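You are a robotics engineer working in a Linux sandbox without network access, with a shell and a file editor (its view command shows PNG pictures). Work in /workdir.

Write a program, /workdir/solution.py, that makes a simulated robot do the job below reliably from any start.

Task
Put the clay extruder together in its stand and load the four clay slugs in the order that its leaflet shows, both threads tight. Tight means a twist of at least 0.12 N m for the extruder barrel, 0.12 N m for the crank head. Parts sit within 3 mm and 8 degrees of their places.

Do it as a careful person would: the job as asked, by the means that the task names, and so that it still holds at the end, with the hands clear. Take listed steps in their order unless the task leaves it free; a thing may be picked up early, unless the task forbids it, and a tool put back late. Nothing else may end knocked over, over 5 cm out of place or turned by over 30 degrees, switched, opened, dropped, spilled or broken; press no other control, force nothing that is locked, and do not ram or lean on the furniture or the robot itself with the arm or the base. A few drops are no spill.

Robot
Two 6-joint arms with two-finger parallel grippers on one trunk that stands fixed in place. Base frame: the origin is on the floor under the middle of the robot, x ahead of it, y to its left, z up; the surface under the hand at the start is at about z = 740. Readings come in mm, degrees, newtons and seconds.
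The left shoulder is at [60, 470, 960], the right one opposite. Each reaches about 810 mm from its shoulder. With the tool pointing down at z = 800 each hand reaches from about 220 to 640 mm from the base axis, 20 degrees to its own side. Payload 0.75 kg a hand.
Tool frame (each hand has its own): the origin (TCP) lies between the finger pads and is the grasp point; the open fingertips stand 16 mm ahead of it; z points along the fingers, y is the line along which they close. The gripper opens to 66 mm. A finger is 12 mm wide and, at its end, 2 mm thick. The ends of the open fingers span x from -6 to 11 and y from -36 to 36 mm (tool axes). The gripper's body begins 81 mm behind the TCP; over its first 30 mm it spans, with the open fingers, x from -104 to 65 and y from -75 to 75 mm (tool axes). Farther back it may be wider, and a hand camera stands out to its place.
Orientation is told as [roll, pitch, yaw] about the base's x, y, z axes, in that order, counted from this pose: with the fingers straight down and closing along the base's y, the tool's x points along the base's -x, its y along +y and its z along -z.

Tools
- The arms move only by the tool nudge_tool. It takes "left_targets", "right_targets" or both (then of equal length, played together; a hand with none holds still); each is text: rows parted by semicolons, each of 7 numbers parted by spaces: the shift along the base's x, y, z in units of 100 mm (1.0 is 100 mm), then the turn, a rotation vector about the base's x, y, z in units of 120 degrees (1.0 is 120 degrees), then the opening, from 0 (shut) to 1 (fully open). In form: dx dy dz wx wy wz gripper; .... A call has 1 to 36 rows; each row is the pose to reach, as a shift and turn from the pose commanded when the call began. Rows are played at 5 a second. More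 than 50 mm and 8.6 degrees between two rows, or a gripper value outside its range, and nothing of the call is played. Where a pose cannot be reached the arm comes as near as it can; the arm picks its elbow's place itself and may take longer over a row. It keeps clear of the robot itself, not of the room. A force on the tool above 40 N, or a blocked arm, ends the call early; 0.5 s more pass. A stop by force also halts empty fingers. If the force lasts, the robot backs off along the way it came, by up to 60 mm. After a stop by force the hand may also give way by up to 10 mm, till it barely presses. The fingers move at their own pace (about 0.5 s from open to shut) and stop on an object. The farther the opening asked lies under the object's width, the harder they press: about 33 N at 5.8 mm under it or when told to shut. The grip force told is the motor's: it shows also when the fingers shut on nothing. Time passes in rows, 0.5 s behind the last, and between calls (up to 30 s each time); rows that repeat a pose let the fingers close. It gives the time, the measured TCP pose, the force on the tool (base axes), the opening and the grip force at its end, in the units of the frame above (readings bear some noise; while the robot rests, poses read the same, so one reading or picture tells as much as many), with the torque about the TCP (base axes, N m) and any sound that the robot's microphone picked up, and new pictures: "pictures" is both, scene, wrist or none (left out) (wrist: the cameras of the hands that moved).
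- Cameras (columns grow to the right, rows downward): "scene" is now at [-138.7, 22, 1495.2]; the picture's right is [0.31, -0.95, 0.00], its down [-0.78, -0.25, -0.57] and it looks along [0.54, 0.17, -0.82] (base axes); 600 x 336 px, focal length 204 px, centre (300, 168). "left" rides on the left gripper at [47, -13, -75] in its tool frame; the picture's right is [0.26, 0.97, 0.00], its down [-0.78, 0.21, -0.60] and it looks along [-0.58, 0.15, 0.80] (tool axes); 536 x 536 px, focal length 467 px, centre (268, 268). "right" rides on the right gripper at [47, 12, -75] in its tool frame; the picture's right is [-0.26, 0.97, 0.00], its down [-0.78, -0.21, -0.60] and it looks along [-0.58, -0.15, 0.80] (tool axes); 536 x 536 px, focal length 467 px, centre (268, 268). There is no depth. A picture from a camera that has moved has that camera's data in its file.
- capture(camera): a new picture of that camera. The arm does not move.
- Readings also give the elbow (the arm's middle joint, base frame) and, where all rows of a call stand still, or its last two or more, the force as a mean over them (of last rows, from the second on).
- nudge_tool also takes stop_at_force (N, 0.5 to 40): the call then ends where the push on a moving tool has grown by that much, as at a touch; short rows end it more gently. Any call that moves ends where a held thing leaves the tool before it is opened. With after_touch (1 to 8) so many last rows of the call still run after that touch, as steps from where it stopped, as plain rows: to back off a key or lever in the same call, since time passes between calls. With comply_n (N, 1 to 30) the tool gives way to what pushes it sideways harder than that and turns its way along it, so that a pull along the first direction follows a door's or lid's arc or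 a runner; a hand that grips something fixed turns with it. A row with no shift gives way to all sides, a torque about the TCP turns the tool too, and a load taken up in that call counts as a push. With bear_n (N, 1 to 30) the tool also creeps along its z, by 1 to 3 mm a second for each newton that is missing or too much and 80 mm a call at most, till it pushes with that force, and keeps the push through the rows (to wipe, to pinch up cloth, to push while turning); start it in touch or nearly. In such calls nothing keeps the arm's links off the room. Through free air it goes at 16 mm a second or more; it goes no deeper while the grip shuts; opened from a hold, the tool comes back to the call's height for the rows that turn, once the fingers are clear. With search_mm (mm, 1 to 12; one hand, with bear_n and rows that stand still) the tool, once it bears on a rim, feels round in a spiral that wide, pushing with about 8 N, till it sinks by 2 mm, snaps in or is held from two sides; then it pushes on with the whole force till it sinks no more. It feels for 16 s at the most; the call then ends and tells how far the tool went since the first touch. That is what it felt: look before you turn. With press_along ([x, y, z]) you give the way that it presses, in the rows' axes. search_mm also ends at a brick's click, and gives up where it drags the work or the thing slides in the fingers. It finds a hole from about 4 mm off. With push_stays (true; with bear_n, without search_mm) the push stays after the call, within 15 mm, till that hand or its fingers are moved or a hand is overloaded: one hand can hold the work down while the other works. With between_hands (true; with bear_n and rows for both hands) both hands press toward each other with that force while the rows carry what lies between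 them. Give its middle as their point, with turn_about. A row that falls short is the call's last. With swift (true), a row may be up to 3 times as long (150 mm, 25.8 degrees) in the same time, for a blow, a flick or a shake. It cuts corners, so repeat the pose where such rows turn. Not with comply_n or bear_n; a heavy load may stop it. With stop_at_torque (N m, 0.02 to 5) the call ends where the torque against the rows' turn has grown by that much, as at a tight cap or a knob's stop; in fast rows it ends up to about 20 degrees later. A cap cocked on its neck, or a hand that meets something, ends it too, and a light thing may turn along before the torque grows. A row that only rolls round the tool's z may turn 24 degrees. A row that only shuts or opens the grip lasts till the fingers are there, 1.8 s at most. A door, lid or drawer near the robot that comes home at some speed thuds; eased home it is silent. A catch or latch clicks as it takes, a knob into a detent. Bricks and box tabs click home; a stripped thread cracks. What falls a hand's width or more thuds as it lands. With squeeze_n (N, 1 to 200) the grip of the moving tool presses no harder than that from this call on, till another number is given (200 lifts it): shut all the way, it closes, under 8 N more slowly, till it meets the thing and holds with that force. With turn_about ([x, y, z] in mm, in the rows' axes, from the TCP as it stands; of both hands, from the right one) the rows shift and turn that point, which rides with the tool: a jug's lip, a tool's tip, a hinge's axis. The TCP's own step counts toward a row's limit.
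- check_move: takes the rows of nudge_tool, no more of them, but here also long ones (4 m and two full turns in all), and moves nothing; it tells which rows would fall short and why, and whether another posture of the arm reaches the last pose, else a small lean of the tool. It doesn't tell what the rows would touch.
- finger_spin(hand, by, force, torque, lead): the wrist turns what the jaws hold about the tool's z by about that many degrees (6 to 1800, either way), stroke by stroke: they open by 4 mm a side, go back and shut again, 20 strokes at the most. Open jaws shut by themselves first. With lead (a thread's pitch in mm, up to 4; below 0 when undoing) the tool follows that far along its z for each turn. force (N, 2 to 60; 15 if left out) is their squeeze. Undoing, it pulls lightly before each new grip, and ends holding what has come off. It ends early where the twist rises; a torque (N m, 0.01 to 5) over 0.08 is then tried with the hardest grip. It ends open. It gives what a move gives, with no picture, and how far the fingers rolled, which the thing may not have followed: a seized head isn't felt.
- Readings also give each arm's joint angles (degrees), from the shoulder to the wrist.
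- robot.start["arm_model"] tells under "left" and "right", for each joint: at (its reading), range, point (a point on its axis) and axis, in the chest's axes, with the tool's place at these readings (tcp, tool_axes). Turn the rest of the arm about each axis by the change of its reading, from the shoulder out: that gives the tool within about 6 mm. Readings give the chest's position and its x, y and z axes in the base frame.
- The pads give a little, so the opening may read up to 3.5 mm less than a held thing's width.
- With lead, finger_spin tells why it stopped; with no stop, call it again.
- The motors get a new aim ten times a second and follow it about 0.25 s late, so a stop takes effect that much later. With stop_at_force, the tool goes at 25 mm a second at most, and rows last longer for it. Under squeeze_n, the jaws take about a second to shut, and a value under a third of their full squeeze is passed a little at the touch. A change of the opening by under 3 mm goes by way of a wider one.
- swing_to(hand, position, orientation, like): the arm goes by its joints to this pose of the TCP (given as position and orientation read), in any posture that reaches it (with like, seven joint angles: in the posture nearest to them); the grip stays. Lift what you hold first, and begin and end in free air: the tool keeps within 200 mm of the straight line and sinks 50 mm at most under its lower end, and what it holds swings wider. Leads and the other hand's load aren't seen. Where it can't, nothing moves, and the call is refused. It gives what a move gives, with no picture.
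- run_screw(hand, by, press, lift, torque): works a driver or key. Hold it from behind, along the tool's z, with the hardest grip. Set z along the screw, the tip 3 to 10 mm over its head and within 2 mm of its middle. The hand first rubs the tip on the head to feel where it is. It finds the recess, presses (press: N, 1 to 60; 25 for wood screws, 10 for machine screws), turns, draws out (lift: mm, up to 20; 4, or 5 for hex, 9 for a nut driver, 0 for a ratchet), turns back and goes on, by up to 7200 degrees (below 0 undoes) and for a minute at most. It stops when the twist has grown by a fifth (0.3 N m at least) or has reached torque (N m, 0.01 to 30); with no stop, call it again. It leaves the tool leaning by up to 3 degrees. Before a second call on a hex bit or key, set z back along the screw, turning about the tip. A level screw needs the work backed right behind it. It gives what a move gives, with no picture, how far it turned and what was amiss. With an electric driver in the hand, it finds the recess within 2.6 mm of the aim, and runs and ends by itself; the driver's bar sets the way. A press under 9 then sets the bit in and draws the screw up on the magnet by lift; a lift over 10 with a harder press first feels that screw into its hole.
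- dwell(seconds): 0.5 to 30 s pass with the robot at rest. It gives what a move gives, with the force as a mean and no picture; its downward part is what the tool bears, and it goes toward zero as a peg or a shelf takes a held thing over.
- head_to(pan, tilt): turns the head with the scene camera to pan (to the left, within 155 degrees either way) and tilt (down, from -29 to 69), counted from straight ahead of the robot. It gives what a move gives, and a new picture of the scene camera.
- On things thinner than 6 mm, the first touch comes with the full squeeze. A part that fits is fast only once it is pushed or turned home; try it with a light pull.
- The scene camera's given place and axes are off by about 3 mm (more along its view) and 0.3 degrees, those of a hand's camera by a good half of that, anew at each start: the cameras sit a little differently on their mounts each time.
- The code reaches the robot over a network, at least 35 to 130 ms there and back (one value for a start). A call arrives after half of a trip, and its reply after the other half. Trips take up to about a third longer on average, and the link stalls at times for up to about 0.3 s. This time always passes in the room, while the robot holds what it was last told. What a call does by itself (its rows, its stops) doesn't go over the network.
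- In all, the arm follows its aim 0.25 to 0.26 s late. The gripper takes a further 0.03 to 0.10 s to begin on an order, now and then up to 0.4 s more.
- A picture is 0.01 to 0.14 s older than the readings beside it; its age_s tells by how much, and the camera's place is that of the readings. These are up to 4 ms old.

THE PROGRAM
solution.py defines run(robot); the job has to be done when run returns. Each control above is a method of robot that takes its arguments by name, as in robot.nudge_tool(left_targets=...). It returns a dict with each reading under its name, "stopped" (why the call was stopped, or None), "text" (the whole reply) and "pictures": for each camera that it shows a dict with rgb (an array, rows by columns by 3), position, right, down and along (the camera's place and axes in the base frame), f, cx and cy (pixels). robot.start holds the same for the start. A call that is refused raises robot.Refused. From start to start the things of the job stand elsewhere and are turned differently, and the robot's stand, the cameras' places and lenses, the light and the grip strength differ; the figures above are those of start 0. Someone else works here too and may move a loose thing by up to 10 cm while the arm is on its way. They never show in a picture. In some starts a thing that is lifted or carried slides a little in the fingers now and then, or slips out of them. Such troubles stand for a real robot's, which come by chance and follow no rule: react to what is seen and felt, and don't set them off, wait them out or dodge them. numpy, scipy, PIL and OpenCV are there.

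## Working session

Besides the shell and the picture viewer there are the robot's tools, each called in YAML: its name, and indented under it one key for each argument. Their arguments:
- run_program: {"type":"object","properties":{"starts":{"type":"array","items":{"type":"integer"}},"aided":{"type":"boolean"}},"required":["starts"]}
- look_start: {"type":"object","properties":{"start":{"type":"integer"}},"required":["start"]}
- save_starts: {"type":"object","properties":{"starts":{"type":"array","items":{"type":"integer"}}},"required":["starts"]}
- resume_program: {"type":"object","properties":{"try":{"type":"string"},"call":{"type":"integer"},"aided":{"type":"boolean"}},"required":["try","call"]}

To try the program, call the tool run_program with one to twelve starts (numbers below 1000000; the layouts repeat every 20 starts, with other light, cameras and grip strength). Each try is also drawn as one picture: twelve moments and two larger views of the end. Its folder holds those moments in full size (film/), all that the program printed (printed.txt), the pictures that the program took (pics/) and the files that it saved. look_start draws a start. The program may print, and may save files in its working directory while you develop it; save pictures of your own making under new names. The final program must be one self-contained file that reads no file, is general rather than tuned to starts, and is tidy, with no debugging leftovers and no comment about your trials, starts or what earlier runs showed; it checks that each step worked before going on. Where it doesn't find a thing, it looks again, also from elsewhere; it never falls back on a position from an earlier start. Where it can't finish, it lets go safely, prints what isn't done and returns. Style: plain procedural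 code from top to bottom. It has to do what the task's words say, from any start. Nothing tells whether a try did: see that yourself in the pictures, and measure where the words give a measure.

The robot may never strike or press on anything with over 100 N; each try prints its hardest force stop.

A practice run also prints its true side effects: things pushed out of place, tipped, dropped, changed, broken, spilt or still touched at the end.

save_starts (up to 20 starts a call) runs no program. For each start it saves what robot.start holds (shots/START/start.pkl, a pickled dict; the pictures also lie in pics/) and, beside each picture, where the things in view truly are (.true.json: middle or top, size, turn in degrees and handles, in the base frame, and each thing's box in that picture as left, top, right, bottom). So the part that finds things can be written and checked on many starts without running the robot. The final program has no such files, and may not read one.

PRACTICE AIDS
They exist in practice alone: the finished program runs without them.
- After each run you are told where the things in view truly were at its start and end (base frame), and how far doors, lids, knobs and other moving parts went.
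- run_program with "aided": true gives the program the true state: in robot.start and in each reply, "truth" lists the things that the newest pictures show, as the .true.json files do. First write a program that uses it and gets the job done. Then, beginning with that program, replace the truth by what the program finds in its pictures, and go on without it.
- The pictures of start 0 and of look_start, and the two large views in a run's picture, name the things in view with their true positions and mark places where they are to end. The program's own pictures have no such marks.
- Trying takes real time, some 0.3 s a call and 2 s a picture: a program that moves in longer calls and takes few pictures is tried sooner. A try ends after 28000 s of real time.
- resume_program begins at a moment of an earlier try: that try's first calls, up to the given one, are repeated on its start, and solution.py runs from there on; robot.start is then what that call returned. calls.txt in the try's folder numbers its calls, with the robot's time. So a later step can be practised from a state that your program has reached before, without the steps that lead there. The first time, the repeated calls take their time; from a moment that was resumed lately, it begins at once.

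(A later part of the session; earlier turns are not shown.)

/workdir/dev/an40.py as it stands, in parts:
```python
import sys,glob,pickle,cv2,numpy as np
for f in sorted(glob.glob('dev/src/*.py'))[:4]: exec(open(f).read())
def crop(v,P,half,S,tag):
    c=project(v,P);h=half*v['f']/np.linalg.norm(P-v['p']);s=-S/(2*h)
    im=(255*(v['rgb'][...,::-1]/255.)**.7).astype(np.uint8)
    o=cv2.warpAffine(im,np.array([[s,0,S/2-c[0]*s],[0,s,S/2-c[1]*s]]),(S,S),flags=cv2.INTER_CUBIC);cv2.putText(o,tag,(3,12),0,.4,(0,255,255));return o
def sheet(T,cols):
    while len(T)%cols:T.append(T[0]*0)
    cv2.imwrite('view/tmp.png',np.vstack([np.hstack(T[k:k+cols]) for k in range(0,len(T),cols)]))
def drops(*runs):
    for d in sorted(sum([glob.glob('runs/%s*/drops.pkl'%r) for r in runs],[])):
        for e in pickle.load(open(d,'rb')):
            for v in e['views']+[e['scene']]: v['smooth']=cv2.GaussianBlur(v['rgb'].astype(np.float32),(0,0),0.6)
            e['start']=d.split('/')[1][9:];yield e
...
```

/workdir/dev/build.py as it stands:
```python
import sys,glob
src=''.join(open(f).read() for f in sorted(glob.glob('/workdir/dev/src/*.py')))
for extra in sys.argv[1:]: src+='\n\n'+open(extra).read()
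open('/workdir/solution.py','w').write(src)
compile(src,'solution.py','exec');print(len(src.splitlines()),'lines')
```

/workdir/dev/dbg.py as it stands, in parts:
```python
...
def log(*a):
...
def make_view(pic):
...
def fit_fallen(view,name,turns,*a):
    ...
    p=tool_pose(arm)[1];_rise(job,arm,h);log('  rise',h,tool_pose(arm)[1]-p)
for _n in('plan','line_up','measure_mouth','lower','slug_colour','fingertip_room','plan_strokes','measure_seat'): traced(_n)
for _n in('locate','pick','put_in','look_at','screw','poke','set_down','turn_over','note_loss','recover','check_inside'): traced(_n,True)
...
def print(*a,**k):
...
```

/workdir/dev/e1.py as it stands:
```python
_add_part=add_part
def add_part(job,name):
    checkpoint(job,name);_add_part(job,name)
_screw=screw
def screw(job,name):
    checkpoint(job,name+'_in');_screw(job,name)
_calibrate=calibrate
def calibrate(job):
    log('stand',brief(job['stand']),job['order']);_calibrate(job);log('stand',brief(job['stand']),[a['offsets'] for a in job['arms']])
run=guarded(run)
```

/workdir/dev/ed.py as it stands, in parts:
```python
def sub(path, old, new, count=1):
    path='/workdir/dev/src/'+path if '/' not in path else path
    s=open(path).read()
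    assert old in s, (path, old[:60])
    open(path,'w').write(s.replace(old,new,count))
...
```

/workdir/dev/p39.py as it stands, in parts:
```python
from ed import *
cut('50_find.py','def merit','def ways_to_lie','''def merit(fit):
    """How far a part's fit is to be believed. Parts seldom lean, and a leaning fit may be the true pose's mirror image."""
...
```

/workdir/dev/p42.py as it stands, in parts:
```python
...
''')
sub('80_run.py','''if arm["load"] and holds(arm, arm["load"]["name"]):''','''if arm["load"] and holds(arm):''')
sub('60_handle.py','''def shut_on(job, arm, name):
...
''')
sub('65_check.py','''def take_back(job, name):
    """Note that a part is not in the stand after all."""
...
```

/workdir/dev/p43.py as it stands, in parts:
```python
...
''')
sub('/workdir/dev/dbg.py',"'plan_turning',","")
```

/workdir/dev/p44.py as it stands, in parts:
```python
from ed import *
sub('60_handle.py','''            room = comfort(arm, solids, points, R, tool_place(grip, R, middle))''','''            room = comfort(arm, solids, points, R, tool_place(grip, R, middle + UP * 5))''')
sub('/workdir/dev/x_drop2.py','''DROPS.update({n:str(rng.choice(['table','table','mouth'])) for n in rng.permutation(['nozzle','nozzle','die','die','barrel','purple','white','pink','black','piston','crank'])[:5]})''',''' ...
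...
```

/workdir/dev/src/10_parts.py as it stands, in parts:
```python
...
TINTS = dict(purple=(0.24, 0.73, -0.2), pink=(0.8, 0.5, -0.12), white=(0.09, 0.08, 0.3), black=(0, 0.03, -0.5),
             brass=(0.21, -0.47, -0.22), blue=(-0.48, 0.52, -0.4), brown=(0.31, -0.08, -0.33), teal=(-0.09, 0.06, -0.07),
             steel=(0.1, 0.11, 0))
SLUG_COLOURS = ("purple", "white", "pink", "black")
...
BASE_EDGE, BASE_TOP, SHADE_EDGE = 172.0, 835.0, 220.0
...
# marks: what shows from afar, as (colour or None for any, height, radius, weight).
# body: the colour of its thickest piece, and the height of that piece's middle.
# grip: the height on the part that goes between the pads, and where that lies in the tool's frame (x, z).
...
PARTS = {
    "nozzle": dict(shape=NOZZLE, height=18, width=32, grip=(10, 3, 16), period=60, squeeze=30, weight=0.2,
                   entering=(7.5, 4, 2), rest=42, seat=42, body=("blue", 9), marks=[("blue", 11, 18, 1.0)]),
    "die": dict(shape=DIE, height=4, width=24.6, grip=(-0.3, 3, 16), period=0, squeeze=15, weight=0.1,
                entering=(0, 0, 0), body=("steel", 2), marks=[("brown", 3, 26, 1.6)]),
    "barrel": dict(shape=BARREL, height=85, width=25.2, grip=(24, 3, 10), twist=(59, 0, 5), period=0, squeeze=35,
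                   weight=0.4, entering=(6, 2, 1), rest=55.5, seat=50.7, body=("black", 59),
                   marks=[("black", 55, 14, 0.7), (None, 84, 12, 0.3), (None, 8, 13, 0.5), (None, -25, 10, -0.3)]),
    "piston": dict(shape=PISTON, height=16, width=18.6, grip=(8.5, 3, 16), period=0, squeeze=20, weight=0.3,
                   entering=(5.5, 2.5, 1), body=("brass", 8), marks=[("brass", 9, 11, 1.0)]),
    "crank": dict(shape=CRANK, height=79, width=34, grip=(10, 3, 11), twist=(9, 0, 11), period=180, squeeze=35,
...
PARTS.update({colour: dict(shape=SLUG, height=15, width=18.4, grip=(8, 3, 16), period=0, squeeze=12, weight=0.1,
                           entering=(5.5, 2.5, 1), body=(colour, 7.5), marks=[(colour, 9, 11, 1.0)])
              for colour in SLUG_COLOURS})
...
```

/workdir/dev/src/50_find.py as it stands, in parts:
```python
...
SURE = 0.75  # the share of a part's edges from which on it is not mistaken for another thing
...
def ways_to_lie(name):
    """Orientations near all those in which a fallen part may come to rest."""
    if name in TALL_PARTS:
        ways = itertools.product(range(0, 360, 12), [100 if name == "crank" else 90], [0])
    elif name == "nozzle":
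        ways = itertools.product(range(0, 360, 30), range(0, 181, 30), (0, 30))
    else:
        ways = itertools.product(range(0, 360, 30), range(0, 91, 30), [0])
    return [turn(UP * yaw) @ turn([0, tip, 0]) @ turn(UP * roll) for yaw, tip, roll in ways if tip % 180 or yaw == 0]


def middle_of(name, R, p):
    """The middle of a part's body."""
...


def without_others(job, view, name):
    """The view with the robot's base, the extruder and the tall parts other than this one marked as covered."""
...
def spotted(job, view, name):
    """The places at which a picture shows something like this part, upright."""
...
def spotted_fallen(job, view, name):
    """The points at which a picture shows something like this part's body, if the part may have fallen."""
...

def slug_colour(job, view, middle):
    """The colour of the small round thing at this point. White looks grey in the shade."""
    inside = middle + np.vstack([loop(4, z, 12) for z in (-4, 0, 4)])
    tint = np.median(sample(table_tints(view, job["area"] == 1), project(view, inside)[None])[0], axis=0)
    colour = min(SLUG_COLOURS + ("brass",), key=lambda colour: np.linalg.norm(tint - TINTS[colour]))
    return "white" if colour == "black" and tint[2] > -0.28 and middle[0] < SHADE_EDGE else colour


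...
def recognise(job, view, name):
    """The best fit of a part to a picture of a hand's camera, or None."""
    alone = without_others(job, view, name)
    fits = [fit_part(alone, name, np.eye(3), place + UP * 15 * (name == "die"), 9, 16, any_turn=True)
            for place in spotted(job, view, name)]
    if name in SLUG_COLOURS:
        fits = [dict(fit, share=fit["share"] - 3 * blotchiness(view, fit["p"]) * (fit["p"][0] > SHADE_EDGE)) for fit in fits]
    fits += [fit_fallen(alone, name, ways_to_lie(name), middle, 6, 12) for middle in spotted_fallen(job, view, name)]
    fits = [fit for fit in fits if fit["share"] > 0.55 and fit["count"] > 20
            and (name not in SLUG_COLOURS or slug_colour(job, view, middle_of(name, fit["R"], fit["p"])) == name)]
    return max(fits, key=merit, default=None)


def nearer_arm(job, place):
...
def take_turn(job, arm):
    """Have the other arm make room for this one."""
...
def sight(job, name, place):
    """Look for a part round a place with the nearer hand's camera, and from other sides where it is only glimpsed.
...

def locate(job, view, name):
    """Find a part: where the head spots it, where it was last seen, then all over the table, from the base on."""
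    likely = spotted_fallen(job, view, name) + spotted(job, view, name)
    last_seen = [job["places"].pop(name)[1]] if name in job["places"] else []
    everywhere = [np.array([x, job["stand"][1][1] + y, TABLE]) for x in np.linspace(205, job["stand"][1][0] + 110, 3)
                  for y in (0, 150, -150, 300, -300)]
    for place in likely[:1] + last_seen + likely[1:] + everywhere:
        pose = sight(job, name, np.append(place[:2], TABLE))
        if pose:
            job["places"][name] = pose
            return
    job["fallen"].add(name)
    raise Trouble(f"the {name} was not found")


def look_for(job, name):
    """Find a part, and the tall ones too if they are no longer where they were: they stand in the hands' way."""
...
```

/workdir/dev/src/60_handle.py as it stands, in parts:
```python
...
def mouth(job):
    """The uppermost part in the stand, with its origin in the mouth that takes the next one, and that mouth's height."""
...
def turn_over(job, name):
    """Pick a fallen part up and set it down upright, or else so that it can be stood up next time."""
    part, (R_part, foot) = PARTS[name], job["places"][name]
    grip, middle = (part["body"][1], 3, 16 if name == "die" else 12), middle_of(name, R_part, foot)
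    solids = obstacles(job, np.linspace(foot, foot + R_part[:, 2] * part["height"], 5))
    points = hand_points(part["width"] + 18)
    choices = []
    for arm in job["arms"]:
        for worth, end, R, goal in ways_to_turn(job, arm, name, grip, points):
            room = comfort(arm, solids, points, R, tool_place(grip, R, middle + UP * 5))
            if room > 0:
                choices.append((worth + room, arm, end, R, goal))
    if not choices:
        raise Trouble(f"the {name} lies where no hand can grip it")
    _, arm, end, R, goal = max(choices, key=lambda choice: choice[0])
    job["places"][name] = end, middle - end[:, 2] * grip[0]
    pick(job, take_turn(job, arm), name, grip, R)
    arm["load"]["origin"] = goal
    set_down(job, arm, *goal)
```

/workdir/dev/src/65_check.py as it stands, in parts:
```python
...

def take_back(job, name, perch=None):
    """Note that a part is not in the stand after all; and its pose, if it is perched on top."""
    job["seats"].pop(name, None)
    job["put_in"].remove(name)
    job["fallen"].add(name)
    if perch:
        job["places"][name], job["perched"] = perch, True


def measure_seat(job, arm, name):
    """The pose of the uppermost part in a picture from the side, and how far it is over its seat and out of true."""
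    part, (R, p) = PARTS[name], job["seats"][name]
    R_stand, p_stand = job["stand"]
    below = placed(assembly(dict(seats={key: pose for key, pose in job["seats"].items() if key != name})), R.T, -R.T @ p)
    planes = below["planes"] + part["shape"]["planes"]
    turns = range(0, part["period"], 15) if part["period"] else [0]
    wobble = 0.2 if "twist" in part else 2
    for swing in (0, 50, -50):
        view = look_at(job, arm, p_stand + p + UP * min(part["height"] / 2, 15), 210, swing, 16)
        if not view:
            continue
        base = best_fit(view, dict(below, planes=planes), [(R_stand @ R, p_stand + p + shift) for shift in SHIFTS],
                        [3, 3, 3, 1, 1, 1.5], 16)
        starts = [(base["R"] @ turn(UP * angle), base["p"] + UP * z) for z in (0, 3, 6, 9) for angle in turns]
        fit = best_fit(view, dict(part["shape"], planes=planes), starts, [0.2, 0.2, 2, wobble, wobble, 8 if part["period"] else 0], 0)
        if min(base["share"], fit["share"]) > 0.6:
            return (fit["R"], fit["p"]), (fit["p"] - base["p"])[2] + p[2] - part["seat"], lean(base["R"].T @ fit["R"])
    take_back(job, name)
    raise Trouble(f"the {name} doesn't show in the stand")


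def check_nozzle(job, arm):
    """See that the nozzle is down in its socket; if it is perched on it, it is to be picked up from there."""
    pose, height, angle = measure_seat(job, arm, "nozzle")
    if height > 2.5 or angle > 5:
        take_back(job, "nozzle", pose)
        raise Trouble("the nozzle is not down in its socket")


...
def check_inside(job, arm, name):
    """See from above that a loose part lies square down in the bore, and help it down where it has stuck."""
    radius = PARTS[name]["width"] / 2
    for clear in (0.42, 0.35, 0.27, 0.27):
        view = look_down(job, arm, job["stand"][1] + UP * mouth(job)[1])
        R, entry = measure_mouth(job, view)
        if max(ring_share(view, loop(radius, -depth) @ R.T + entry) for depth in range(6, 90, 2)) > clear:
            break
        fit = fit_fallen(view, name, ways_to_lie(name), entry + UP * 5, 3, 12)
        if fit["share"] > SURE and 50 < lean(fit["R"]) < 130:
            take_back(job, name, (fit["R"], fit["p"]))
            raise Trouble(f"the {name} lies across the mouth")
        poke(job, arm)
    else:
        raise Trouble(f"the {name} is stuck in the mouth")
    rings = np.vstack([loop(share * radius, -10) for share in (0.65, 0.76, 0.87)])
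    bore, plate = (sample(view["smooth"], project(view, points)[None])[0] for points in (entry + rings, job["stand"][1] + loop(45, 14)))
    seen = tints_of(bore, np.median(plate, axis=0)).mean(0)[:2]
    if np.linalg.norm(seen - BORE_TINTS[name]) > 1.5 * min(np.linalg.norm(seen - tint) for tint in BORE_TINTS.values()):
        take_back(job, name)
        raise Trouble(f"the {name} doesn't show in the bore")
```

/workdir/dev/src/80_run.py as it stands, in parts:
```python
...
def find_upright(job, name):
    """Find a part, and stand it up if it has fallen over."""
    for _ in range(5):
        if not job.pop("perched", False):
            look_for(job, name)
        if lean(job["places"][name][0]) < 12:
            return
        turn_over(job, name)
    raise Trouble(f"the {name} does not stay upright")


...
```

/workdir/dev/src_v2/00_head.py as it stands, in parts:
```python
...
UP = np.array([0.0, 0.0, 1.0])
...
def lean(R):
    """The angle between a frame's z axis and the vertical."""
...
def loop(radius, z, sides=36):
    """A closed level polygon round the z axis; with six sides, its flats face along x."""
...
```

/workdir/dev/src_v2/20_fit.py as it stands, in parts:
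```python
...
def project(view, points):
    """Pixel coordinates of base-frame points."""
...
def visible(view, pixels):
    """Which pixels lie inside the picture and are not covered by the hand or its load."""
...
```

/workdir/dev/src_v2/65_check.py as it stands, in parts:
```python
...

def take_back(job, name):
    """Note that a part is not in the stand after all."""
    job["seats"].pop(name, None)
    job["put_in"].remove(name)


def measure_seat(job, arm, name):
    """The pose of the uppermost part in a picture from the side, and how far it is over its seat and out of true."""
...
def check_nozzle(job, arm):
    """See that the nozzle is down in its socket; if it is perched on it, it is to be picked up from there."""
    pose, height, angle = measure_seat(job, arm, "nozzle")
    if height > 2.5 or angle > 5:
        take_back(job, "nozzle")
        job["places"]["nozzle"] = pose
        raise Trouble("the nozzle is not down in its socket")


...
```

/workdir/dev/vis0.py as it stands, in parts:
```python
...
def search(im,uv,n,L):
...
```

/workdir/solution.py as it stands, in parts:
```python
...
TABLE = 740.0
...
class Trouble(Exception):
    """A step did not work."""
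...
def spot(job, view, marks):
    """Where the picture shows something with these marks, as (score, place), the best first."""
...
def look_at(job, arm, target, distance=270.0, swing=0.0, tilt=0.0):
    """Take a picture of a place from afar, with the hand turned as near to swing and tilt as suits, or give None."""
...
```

View /workdir/view/tmp.png

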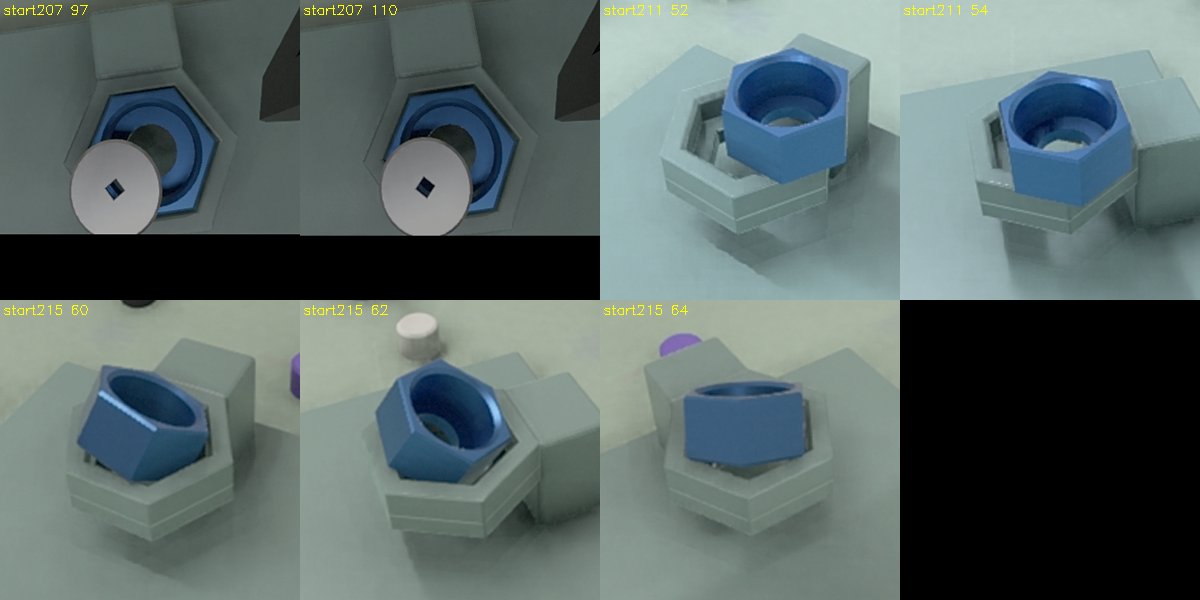

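```bash
cd /workdir && cat > dev/an45.py <<'E'
import sys,glob,pickle,time,re;sys.path.insert(0,'/workdir')
import numpy as np,cv2
for f in sorted(glob.glob('dev/src/*.py')): exec(open(f).read())
np.set_printoptions(precision=1,suppress=True,linewidth=200)
def load(r,n):
    v=pickle.load(open(sorted(glob.glob('runs/%s*/views/%04d_*.pkl'%(r,n)))[0],'rb'));v['smooth']=cv2.GaussianBlur(v['rgb'].astype(np.float32),(0,0),0.6);return v
def test(r,n,name,tag=''):
    v=load(r,n);entry=v['fit']['p']+UP*(8.75 if v['who']=='measure_seat' else 0);t=time.time()
    fits=[fit_fallen(v,name,ways_to_lie(name),entry+UP*5+o,4,20) for o in np.vstack([np.zeros(3),loop(11,0,4)[:4]])]
    out=''
    for f in sorted(fits,key=merit)[::-1][:3]: out+=' | %.2f n%d lean %.0f %s'%(f['share'],f['count'],lean(f['R']),middle_of(name,f['R'],f['p'])-entry)
    print(r,n,name,tag,out,'%.0fs'%(time.time()-t),flush=True)
for a in (('033_start207',97,'die'),('033_start207',110,'die'),('031_start200',394,'purple'),('033_start211',52,'nozzle'),('033_start211',56,'nozzle'),('033_start215',60,'nozzle'),('033_start215',62,'nozzle'),('033_start215',64,'nozzle')): test(*a,'POS')
for a in (('030_start166',49,'nozzle'),('030_start166',53,'nozzle'),('031_start204',356,'purple')): test(*a,'NEG')
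for r in ('030_start189','030_start193'):
    name=None
    for l in open('runs/%s/log.txt'%r):
        m=re.search(r'check_inside +\w+ (\w+)',l)
        if m: name=m.group(1)
        if ' rings ' in l: test(r,int(l.split()[0]),name,'NEG')
E
python3 dev/an45.py
```

```text
033_start207 97 die POS  | 0.77 n78 lean 4 [-8.2 10.5  1. ] | 0.59 n67 lean 93 [ -7.9 -11.4   4.8] | 0.58 n62 lean 94 [ 10.4 -14.3   6.3] 4s
033_start207 110 die POS  | 0.87 n78 lean 19 [-8.4  8.4 -3.1] | 0.57 n56 lean 89 [8.8 6.5 3.1] | 0.56 n63 lean 92 [  7.9 -10.9   6.4] 5s
031_start200 394 purple POS  | 0.72 n81 lean 93 [ 1.1  0.2 10. ] | 0.54 n83 lean 86 [ 3.8  1.9 11.5] | 0.53 n82 lean 94 [-0.7  3.   9.6] 6s
033_start211 52 nozzle POS  | 0.85 n158 lean 0 [  2.3 -13.   10.1] | 0.84 n158 lean 0 [  2.2 -13.   10.1] | 0.57 n148 lean 3 [ 8.6 -6.7  0.5] 20s
033_start211 56 nozzle POS  | 0.86 n155 lean 1 [  1.  -11.9  11.7] | 0.55 n96 lean 89 [-6.5  5.   4.4] | 0.63 n90 lean 151 [-5.1 -4.2  2.2] 20s
033_start215 60 nozzle POS  | 0.78 n137 lean 31 [-2.7 -0.1  6.4] | 0.76 n137 lean 31 [-2.9 -0.2  6.7] | 0.75 n136 lean 31 [-1.   1.1  4.4] 19s
033_start215 62 nozzle POS  | 0.71 n87 lean 88 [-0.6  6.   0.7] | 0.70 n86 lean 89 [-0.9  5.1  1.2] | 0.77 n150 lean 32 [-1.7 -0.3  5.7] 20s
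033_start215 64 nozzle POS  | 0.84 n122 lean 33 [-0.4  0.5  4. ] | 0.84 n123 lean 33 [-3.4  1.9  6.8] | 0.83 n122 lean 32 [ 1.8 -0.5  1.9] 20s
030_start166 49 nozzle NEG  | 0.66 n93 lean 86 [ -5.9 -12.5   6. ] | 0.61 n91 lean 178 [ -2.7 -10.1   3.1] | 0.58 n90 lean 174 [ 1.8 -8.4 -1. ] 20s
030_start166 53 nozzle NEG  | 0.66 n91 lean 173 [-3.7 -3.5  2.6] | 0.59 n87 lean 178 [ 3.1  5.1 -4.3] | 0.63 n93 lean 172 [-9.4  0.9  0.6] 20s
031_start204 356 purple NEG  | 0.67 n82 lean 92 [ 1.8 -4.6  4.4] | 0.65 n76 lean 88 [6.3 0.4 0.7] | 0.64 n80 lean 91 [-0.7  5.3  4.6] 6s
030_start189 99 die NEG  | 0.71 n56 lean 93 [ -6.3 -10.6   5.8] | 0.80 n81 lean 31 [0.5 0.4 3.5] | 0.65 n61 lean 90 [-9.3  9.9  5.2] 5s
030_start189 285 purple NEG  | 0.65 n81 lean 88 [ 4.4 -3.9  9.7] | 0.66 n82 lean 99 [2.  2.3 1.8] | 0.55 n80 lean 88 [-2.9 -4.4  5.2] 6s
030_start189 314 white NEG  | 0.64 n81 lean 93 [ 4.9 -2.8  8.5] | 0.63 n78 lean 91 [-3.1 -3.5  7.4] | 0.68 n80 lean 100 [ 4.1 -1.5  3. ] 6s
030_start189 340 pink NEG  | 0.69 n79 lean 91 [-1.5 -3.2  5.3] | 0.75 n79 lean 103 [-0.9 -3.6  4.1] | 0.67 n117 lean 5 [ 3.6 -1.9  7.7] 6s
030_start189 372 black NEG  | 0.65 n80 lean 91 [ 0.4 -2.9  5. ] | 0.65 n79 lean 88 [ 4.2 -3.1  3.1] | 0.65 n78 lean 92 [-1.2 -3.8  4.6] 5s
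030_start189 396 piston NEG  | 0.71 n92 lean 92 [ 2.6 -1.2  6.8] | 0.68 n100 lean 86 [ 4.1 -1.3  6.7] | 0.67 n113 lean 6 [-0.6 -3.7  8.4] 6s
030_start193 84 die NEG  | 0.80 n90 lean 5 [-0.5  0.3  1.6] | 0.66 n61 lean 90 [ -7.2 -10.9   5.6] | 0.63 n58 lean 89 [ 8.1 -9.8 11. ] 5s
030_start193 274 purple NEG  | 0.63 n83 lean 94 [ 3.2 -3.9  7. ] | 0.56 n83 lean 91 [ 3.4 -3.9  8.1] | 0.55 n79 lean 94 [-4.3  1.5  2.9] 6s
030_start193 301 white NEG  | 0.63 n81 lean 92 [ 1.8 -4.4  3.4] | 0.59 n80 lean 89 [ 1.8 -4.7  5. ] | 0.51 n77 lean 90 [5.1 2.  2.3] 5s
030_start193 332 pink NEG  | 0.72 n101 lean 7 [-0.9 -2.8  8.9] | 0.68 n99 lean 3 [-0.7  1.1  4.3] | 0.62 n69 lean 89 [ 4.6 -2.3  4.8] 5s
030_start193 357 black NEG  | 0.66 n79 lean 91 [ 5.2 -4.7  1.9] | 0.62 n117 lean 2 [-1.   0.6  6. ] | 0.51 n81 lean 90 [-4.1 -4.   3.6] 6s
030_start193 380 piston NEG  | 0.65 n86 lean 88 [-0.8 -3.   7.7] | 0.66 n89 lean 86 [ 4.3 -0.5 10.4] | 0.63 n86 lean 91 [2.1 0.5 5.6] 5s
```

```bash
cd /workdir && cat > dev/an46.py <<'E'
import sys,glob,json;sys.path.insert(0,'/workdir/dev')
from an40 import *
from PIL import Image
T=[];P=np.array([314,-84,746.])
for f in sorted(glob.glob('runs/033_start205/pics/*.json'),key=lambda f:int(f.split('/')[-1].split('_')[0])):
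    n=int(f.split('/')[-1].split('_')[0])
    if n<94: continue
    d=json.load(open(f))
    if len(T)==0 and 0: print(d)
    try: d['rgb']=np.array(Image.open(f[:-5]+'.png').convert('RGB'));v=make_view(d)
    except Exception as e: print(d.keys(),e);break
    v['rgb']=d['rgb'];c=project(v,P)
    if visible(v,c[None])[0] and (P-v['p'])@v['R'][:,2]>0 and np.linalg.norm(P-v['p'])<330 or 'scene' in f and len(T)==0: T.append(crop(v,P,50,240,f.split('/')[-1]))
sheet(T[:10],5)
E
python3 dev/an46.py; awk '$1>=96 && $1<=135' runs/033_start205/log.txt | grep "look_at\|fit.* p \[3[012].* -[6-9]" | cut -c1-150
```

```text
  98  251.5 look_at  left [230. 298. 742.] 270 0.00
 100  256.9 look_at  left [440.6 295.9 742. ] 270 0.00
 102  264.0 look_at  left [507.5 291.  742. ] 220 50.00
 104  270.9 look_at  left [439.4 380.1 742. ] 220 -50.00
 107  286.9 look_at  right [327.3 -83.4 742. ] 270 0.00
 110  299.3 look_at  left [398. 298. 742.] 270 0.00
 112  303.4   fit fallen die lean 80 hd -89 share 0.45 n 42 p [300.1 298.7 753.9] r [ 61.5  62.  -73.3] sd [1.3 0.9 5.5 1.7 9.7 2.4] from [298.  306. 
 112  303.4 look_at  left [460. 352. 742.] 270 0.00
 115  315.4 look_at  right [342. -96. 742.] 270 0.00
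 118  327.4 look_at  left [526.  70. 742.] 270 0.00
 120  333.1 look_at  left [572.4  59.  742. ] 270 0.00
 122  338.1 look_at  left [572.   72.8 742. ] 220 50.00
 124  342.7 look_at  left [574.4  73.2 742. ] 220 -50.00
 126  350.6 look_at  left [236.  44. 742.] 270 0.00
 128  359.4   fit fit_part share 0.58 n 31 p [324.9 -84.5 754.3] r [ 0. -0. -0.] sd [1.8 1.8 2.2 0.5 0.5 0. ] from [332. -88. 755.]
 128  359.4   fit fallen die lean 18 hd 137 share 0.89 n 35 p [304.2 -77.4 748.3] r [-20.6   5.  119.2] sd [2.4 2.6 3.5 4.8 5.7 7.8] from [304.  -76. 
 129  367.5 look_at  right [303.7 -76.9 742. ] 270 0.00
 132  379.8 look_at  left [235.8  39.4 742. ] 220 50.00
 134  386.5   fit fit_part share 0.45 n 32 p [320.  -69.9 755.1] r [-0.  0. -0.] sd [1.6 0.9 2.3 0.5 0.5 0. ] from [336. -72. 755.]
 134  386.5 look_at  left [205.   35.7 742. ] 270 -70.00
```

View /workdir/view/tmp.png

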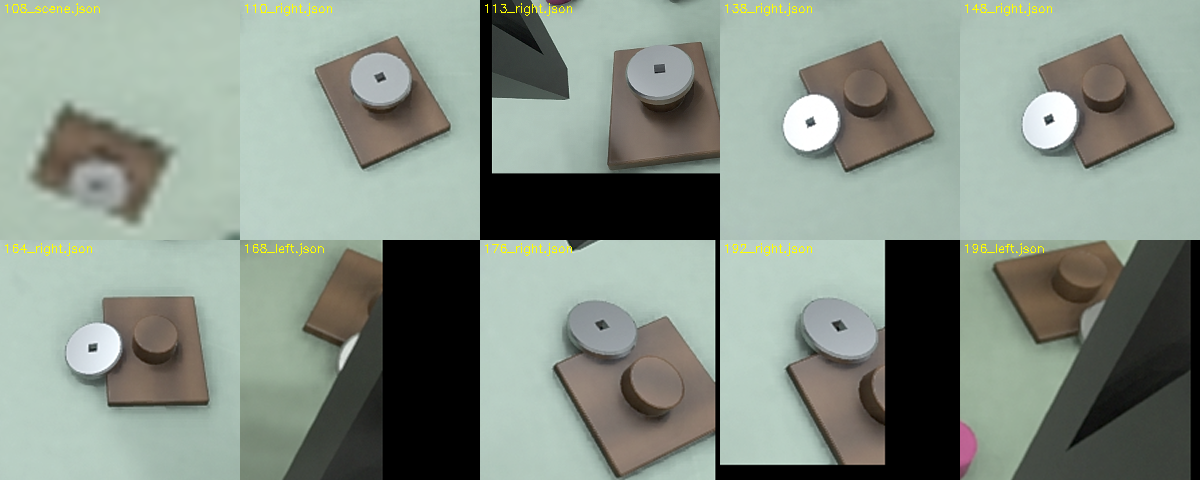

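```bash
cd /workdir/dev && cat > p45.py <<'E'
from ed import *
import re
p='/workdir/dev/src/10_parts.py';s=open(p).read()
s=s.replace('''# body: the colour of its thickest piece, and the height of that piece's middle.''','''# body: the height of the middle of its thickest piece. looks: the colours that this piece may seem to have.''')
s=s.replace('body=("blue", 9), marks=[("blue", 11','body=9, looks=["blue"], marks=[("blue", 11')
s=s.replace('body=("steel", 2)','body=2, looks=["steel", "white"]')
s=s.replace('body=("black", 59)','body=59, looks=["black"]')
s=s.replace('body=("brass", 8)','body=8, looks=["brass"]')
s=s.replace('body=("blue", 9),','body=9, looks=["blue"],')
s=s.replace('body=(colour, 7.5)','body=7.5, looks=[colour]')
open(p,'w').write(s)
for f in('50_find.py','60_handle.py'):
    p='/workdir/dev/src/'+f;s=open(p).read();open(p,'w').write(s.replace('["body"][1]','["body"]'))
sub('50_find.py','''    radius = PARTS[name]["width"] / 2
    marks = [(PARTS[name]["body"][0], radius, radius + 2, 1.0)]
    return [place + UP * radius for _, place in spot(job, without_others(job, view, name), marks)]
''','''    view, radius = without_others(job, view, name), PARTS[name]["width"] / 2
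    spots = [found for colour in PARTS[name]["looks"] for found in spot(job, view, [(colour, radius, radius + 2, 1.0)])]
    return [place + UP * radius for _, place in sorted(spots, key=lambda found: -found[0])]
''')
sub('50_find.py','''        ways = itertools.product(range(0, 360, 30), range(0, 91, 30), [0])''','''        ways = itertools.product(range(0, 360, 30), (0, 25) if name == "die" else (0, 30, 60, 90), [0])''')
sub('50_find.py','''def slug_colour(job, view, middle):
    """The colour of the small round thing at this point. White looks grey in the shade."""
    inside''','''def looks_right(job, view, name, fit):
    """Whether the small thing that was fitted has this part's colour. White looks grey in the shade."""
    middle = middle_of(name, fit["R"], fit["p"])
    inside''')
sub('50_find.py','''    colour = min(SLUG_COLOURS + ("brass",), key=lambda colour: np.linalg.norm(tint - TINTS[colour]))
    return "white" if colour == "black" and tint[2] > -0.28 and middle[0] < SHADE_EDGE else colour
''','''    colour = min(SLUG_COLOURS + ("brass", "blue"), key=lambda colour: np.linalg.norm(tint - TINTS[colour]))
    return ("white" if colour == "black" and tint[2] > -0.28 and middle[0] < SHADE_EDGE else colour) in PARTS[name]["looks"]
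''')
sub('50_find.py','''    fits += [fit_fallen(alone, name, ways_to_lie(name), middle, 6, 12) for middle in spotted_fallen(job, view, name)]
    fits = [fit for fit in fits if fit["share"] > 0.55 and fit["count"] > 20
            and (name not in SLUG_COLOURS or slug_colour(job, view, middle_of(name, fit["R"], fit["p"])) == name)]
''','''    fallen = [fit_fallen(alone, name, ways_to_lie(name), middle, 6, 12) for middle in spotted_fallen(job, view, name)]
    fits = [fit for fit in fits + [fit for fit in fallen if fit["count"] > 30]
            if fit["share"] > 0.55 and fit["count"] > 20 and (name not in SLUG_COLOURS or looks_right(job, view, name, fit))]
''')
sub('50_find.py','''def locate(job, view, name):''','''def perched(job, name):
    """The pose of a fallen part that lies on top of the mouth instead of in it, or None."""
    entry = job["stand"][1] + UP * (mouth(job)[1] + 5)
    view = look_at(job, take_turn(job, nearer_arm(job, entry)), entry, 200)
    fits = [fit_fallen(view, name, ways_to_lie(name), middle, 4, 20) for middle in [entry, *(entry + loop(11, 0, 3)[:3])] if view]
    fit = max((fit for fit in fits if fit["share"] > 0.68 and looks_right(job, view, name, fit)), key=merit, default=None)
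    return fit and (fit["R"], fit["p"])


def locate(job, view, name):''')
sub('65_check.py','''def take_back(job, name, perch=None):
    """Note that a part is not in the stand after all; and its pose, if it is perched on top."""
    job["seats"].pop(name, None)
    job["put_in"].remove(name)
    job["fallen"].add(name)
    if perch:
        job["places"][name], job["perched"] = perch, True
''','''def take_back(job, name):
    """Note that a part is not in its place in the stand after all."""
    job["seats"].pop(name, None)
    job["put_in"].remove(name)
    job["fallen"].add(name)
    job["places"][name] = job["stand"]
''')
sub('65_check.py','''    """See that the nozzle is down in its socket; if it is perched on it, it is to be picked up from there."""
    pose, height, angle = measure_seat(job, arm, "nozzle")''','''    """See that the nozzle is down in its socket."""
    _, height, angle = measure_seat(job, arm, "nozzle")''')
sub('65_check.py','take_back(job, "nozzle", pose)','take_back(job, "nozzle")')
sub('65_check.py','''        fit = fit_fallen(view, name, ways_to_lie(name), entry + UP * 5, 3, 12)
        if fit["share"] > SURE and 50 < lean(fit["R"]) < 130:
            take_back(job, name, (fit["R"], fit["p"]))
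            raise Trouble(f"the {name} lies across the mouth")
''','')
sub('65_check.py','''    else:
        raise Trouble(f"the {name} is stuck in the mouth")''','''    else:
        take_back(job, name)
        raise Trouble(f"the {name} is stuck in the mouth")''')
sub('80_run.py','''        if not job.pop("perched", False):
            look_for(job, name)
''','''        look_for(job, name)
''')
sub('50_find.py','''    """Find a part: where the head spots it, where it was last seen, then all over the table, from the base on."""
    likely = spotted_fallen(job, view, name) + spotted(job, view, name)
    last_seen = [job["places"].pop(name)[1]] if name in job["places"] else []
    everywhere = [np.array([x, job["stand"][1][1] + y, TABLE]) for x in np.linspace(205, job["stand"][1][0] + 110, 3)
                  for y in (0, 150, -150, 300, -300)]
    for place in likely[:1] + last_seen + likely[1:] + everywhere:
        pose = sight(job, name, np.append(place[:2], TABLE))
''','''    """Find a part: where the head spots it, where it was last seen, then all over the table, from the base on."""
    likely = spotted_fallen(job, view, name) + spotted(job, view, name)
    last_seen = [job["places"].pop(name)[1]] if name in job["places"] else []
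    everywhere = [np.array([x, job["stand"][1][1] + y, TABLE]) for x in np.linspace(205, job["stand"][1][0] + 110, 3)
                  for y in (0, 150, -150, 300, -300)]
    for place in likely[:1] + last_seen + likely[1:] + everywhere:
        at_stand = name in job["fallen"] and np.linalg.norm((place - job["stand"][1])[:2]) < 25
        pose = at_stand and perched(job, name) or sight(job, name, np.append(place[:2], TABLE))
''')
sub('/workdir/dev/dbg.py',"'slug_colour'","'perched'")
E
python3 p45.py; cd ..; python3 dev/build.py; grep -n "slug_colour\|\"body\"\]\[" solution.py; sed -n 1,40p dev/an43.py
```

```text
1648 lines
import sys,time;sys.path.insert(0,'dev')
import an40
from an40 import *
for f in sorted(glob.glob('dev/src/*.py')): exec(open(f).read())
np.set_printoptions(precision=1,suppress=True,linewidth=200)
only=sys.argv[2:]
for e in drops(sys.argv[1]):
    n=e['name'];job=e['job'];job['fallen']={n};t=e['truth'];c=np.array(t['centre'])
    if only and n not in only: continue
    sp=spotted_fallen(job,e['scene'],n)+spotted(job,e['scene'],n);d=[np.linalg.norm((p-c)[:2]) for p in sp]
    o='%s %-6s %3d head %s |'%(e['start'],n,t['tilt'],next((k for k,x in enumerate(d) if x<30),None));t0=time.time()
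    for v in e['views']:
        f=recognise(job,v,n)
        o+=' none |' if not f else ' %.2f lean %3.0f hd %4.0f %s |'%(f['share'],lean(f['R']),heading(f['R'][:,2]),f['p']+f['R'][:,2]*PARTS[n]['height']/2-c)
    print(o,'%.0fs'%(time.time()-t0),flush=True)
```

```bash
cd /workdir && python3 dev/an43.py 029 die white nozzle; cat > dev/an47.py <<'E'
import sys,glob,pickle,time,re;sys.path.insert(0,'/workdir')
import numpy as np,cv2
for f in sorted(glob.glob('dev/src/*.py')): exec(open(f).read())
np.set_printoptions(precision=1,suppress=True,linewidth=200)
def load(r,n):
    v=pickle.load(open(sorted(glob.glob('runs/%s*/views/%04d_*.pkl'%(r,n)))[0],'rb'));v['smooth']=cv2.GaussianBlur(v['rgb'].astype(np.float32),(0,0),0.6);return v
def test(r,n,name,tag=''):
    global look_at,take_turn
    v=load(r,n);job=pickle.load(open(glob.glob('runs/%s/ck/*_%s.pkl'%(r,name))[0],'rb'))
    look_at=lambda *a:v;take_turn=lambda j,a:a;p=perched(job,name)
    print(r,n,name,tag,p and (lean(p[0]),middle_of(name,*p)),flush=True)
for a in (('033_start207',97,'die'),('033_start207',99,'die'),('031_start200',394,'purple'),('031_start200',396,'purple'),('033_start211',52,'nozzle'),('033_start211',56,'nozzle'),('033_start215',60,'nozzle'),('033_start215',62,'nozzle'),('033_start215',64,'nozzle')): test(*a,'POS')
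for a in (('030_start166',49,'nozzle'),('030_start166',53,'nozzle'),('031_start204',356,'purple')): test(*a,'NEG')
E
python3 dev/an47.py
```

```text
180 nozzle   0 head 0 | 0.88 lean   0 hd  148 [-0.7  5.9  0.5] | 0.91 lean   0 hd -138 [-1.   6.   0.8] | 0.90 lean   0 hd   54 [-1.1  5.8  0.8] | 25s
180 die      0 head None | 0.90 lean   7 hd -167 [-3.4  3.2  7.6] | 0.87 lean   6 hd   52 [-2.1 -0.3 12. ] | 0.88 lean   2 hd  -36 [-1.9  6.2  6.2] | 6s
180 white    0 head 0 | 0.88 lean   0 hd  -87 [-1.3  3.8  1.4] | 0.87 lean   0 hd -151 [-1.6  3.3  1.6] | 0.89 lean   0 hd   39 [-1.2  3.8  1.2] | 8s
182 nozzle   0 head 0 | 0.92 lean   0 hd -152 [-7.6  3.3  1.2] | 0.88 lean   0 hd -115 [-6.2  3.4  1.5] | 0.90 lean   0 hd -173 [-7.8  3.8  1.9] | 13s
182 die     17 head None | 0.86 lean  23 hd   96 [-7.7  1.   4.2] | 0.81 lean  22 hd   99 [-6.5  1.1  4.2] | 0.85 lean  10 hd   89 [-5.   0.1  2.9] | 7s
182 white    0 head 0 | 0.92 lean   0 hd -162 [-7.   3.  -0.1] | 0.93 lean   0 hd -151 [-5.7  4.1 -0.7] | 0.91 lean   0 hd  114 [-8.   3.6  1.5] | 10s
185 nozzle 148 head 0 | 0.89 lean 148 hd  179 [-7.4 -1.3  1.4] | 0.89 lean 148 hd  178 [-7.3 -0.6  1.3] | 0.92 lean 148 hd  180 [-7.2 -1.1  1. ] | 19s
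185 die      0 head None | 0.80 lean   0 hd    9 [-9.9 -4.7  9.9] | 0.86 lean  11 hd   60 [-6.1  2.6 -1.7] | 0.87 lean   9 hd  -66 [-6.3 -1.8  2.5] | 6s
185 white   90 head 0 | 0.80 lean  92 hd  102 [-3.5  0.9 -2. ] | 0.82 lean  93 hd  103 [-5.3  1.2 -0.1] | 0.86 lean  94 hd  -72 [-4.7 -1.4 -0.2] | 10s
187 nozzle   0 head 0 | 0.86 lean   0 hd   -3 [0.9 2.8 0.6] | 0.94 lean   0 hd  152 [1.9 3.3 0.9] | 0.87 lean   0 hd   57 [0.9 2.3 1.2] | 13s
187 die     90 head 6 | 0.58 lean   0 hd  -13 [234.4  39.7  -1.6] | none | 0.56 lean   0 hd   35 [ 3.8 -8.9  0.3] | 6s
187 white    0 head 0 | 0.91 lean   0 hd  -56 [ 1.8  3.  -0.4] | 0.90 lean   0 hd   65 [2.4 3.2 1. ] | 0.97 lean   0 hd   22 [1.4 2.7 0.6] | 10s
033_start207 97 die POS None
033_start207 99 die POS None
031_start200 394 purple POS (np.float64(92.25012603499266), array([424.1, -11.4, 886.1]))
031_start200 396 purple POS (np.float64(95.67777843243508), array([423.3, -11.7, 882.1]))
033_start211 52 nozzle POS (np.float64(0.4728437814461234), array([374.5, -79.1, 800.8]))
033_start211 56 nozzle POS (np.float64(0.5369051267221849), array([374.5, -79. , 800.9]))
033_start215 60 nozzle POS (np.float64(31.44865798213616), array([ 426.5, -114.7,  795.2]))
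033_start215 62 nozzle POS (np.float64(32.02466520640675), array([ 425.7, -113.8,  795.8]))
033_start215 64 nozzle POS (np.float64(32.41601918055951), array([ 431.1, -117.3,  792.2]))
030_start166 49 nozzle NEG None
030_start166 53 nozzle NEG None
031_start204 356 purple NEG None
```

```bash
cd /workdir && python3 dev/build.py dev/dbg.py dev/e1.py dev/x_drop2.py
```

```text
1832 lines
```

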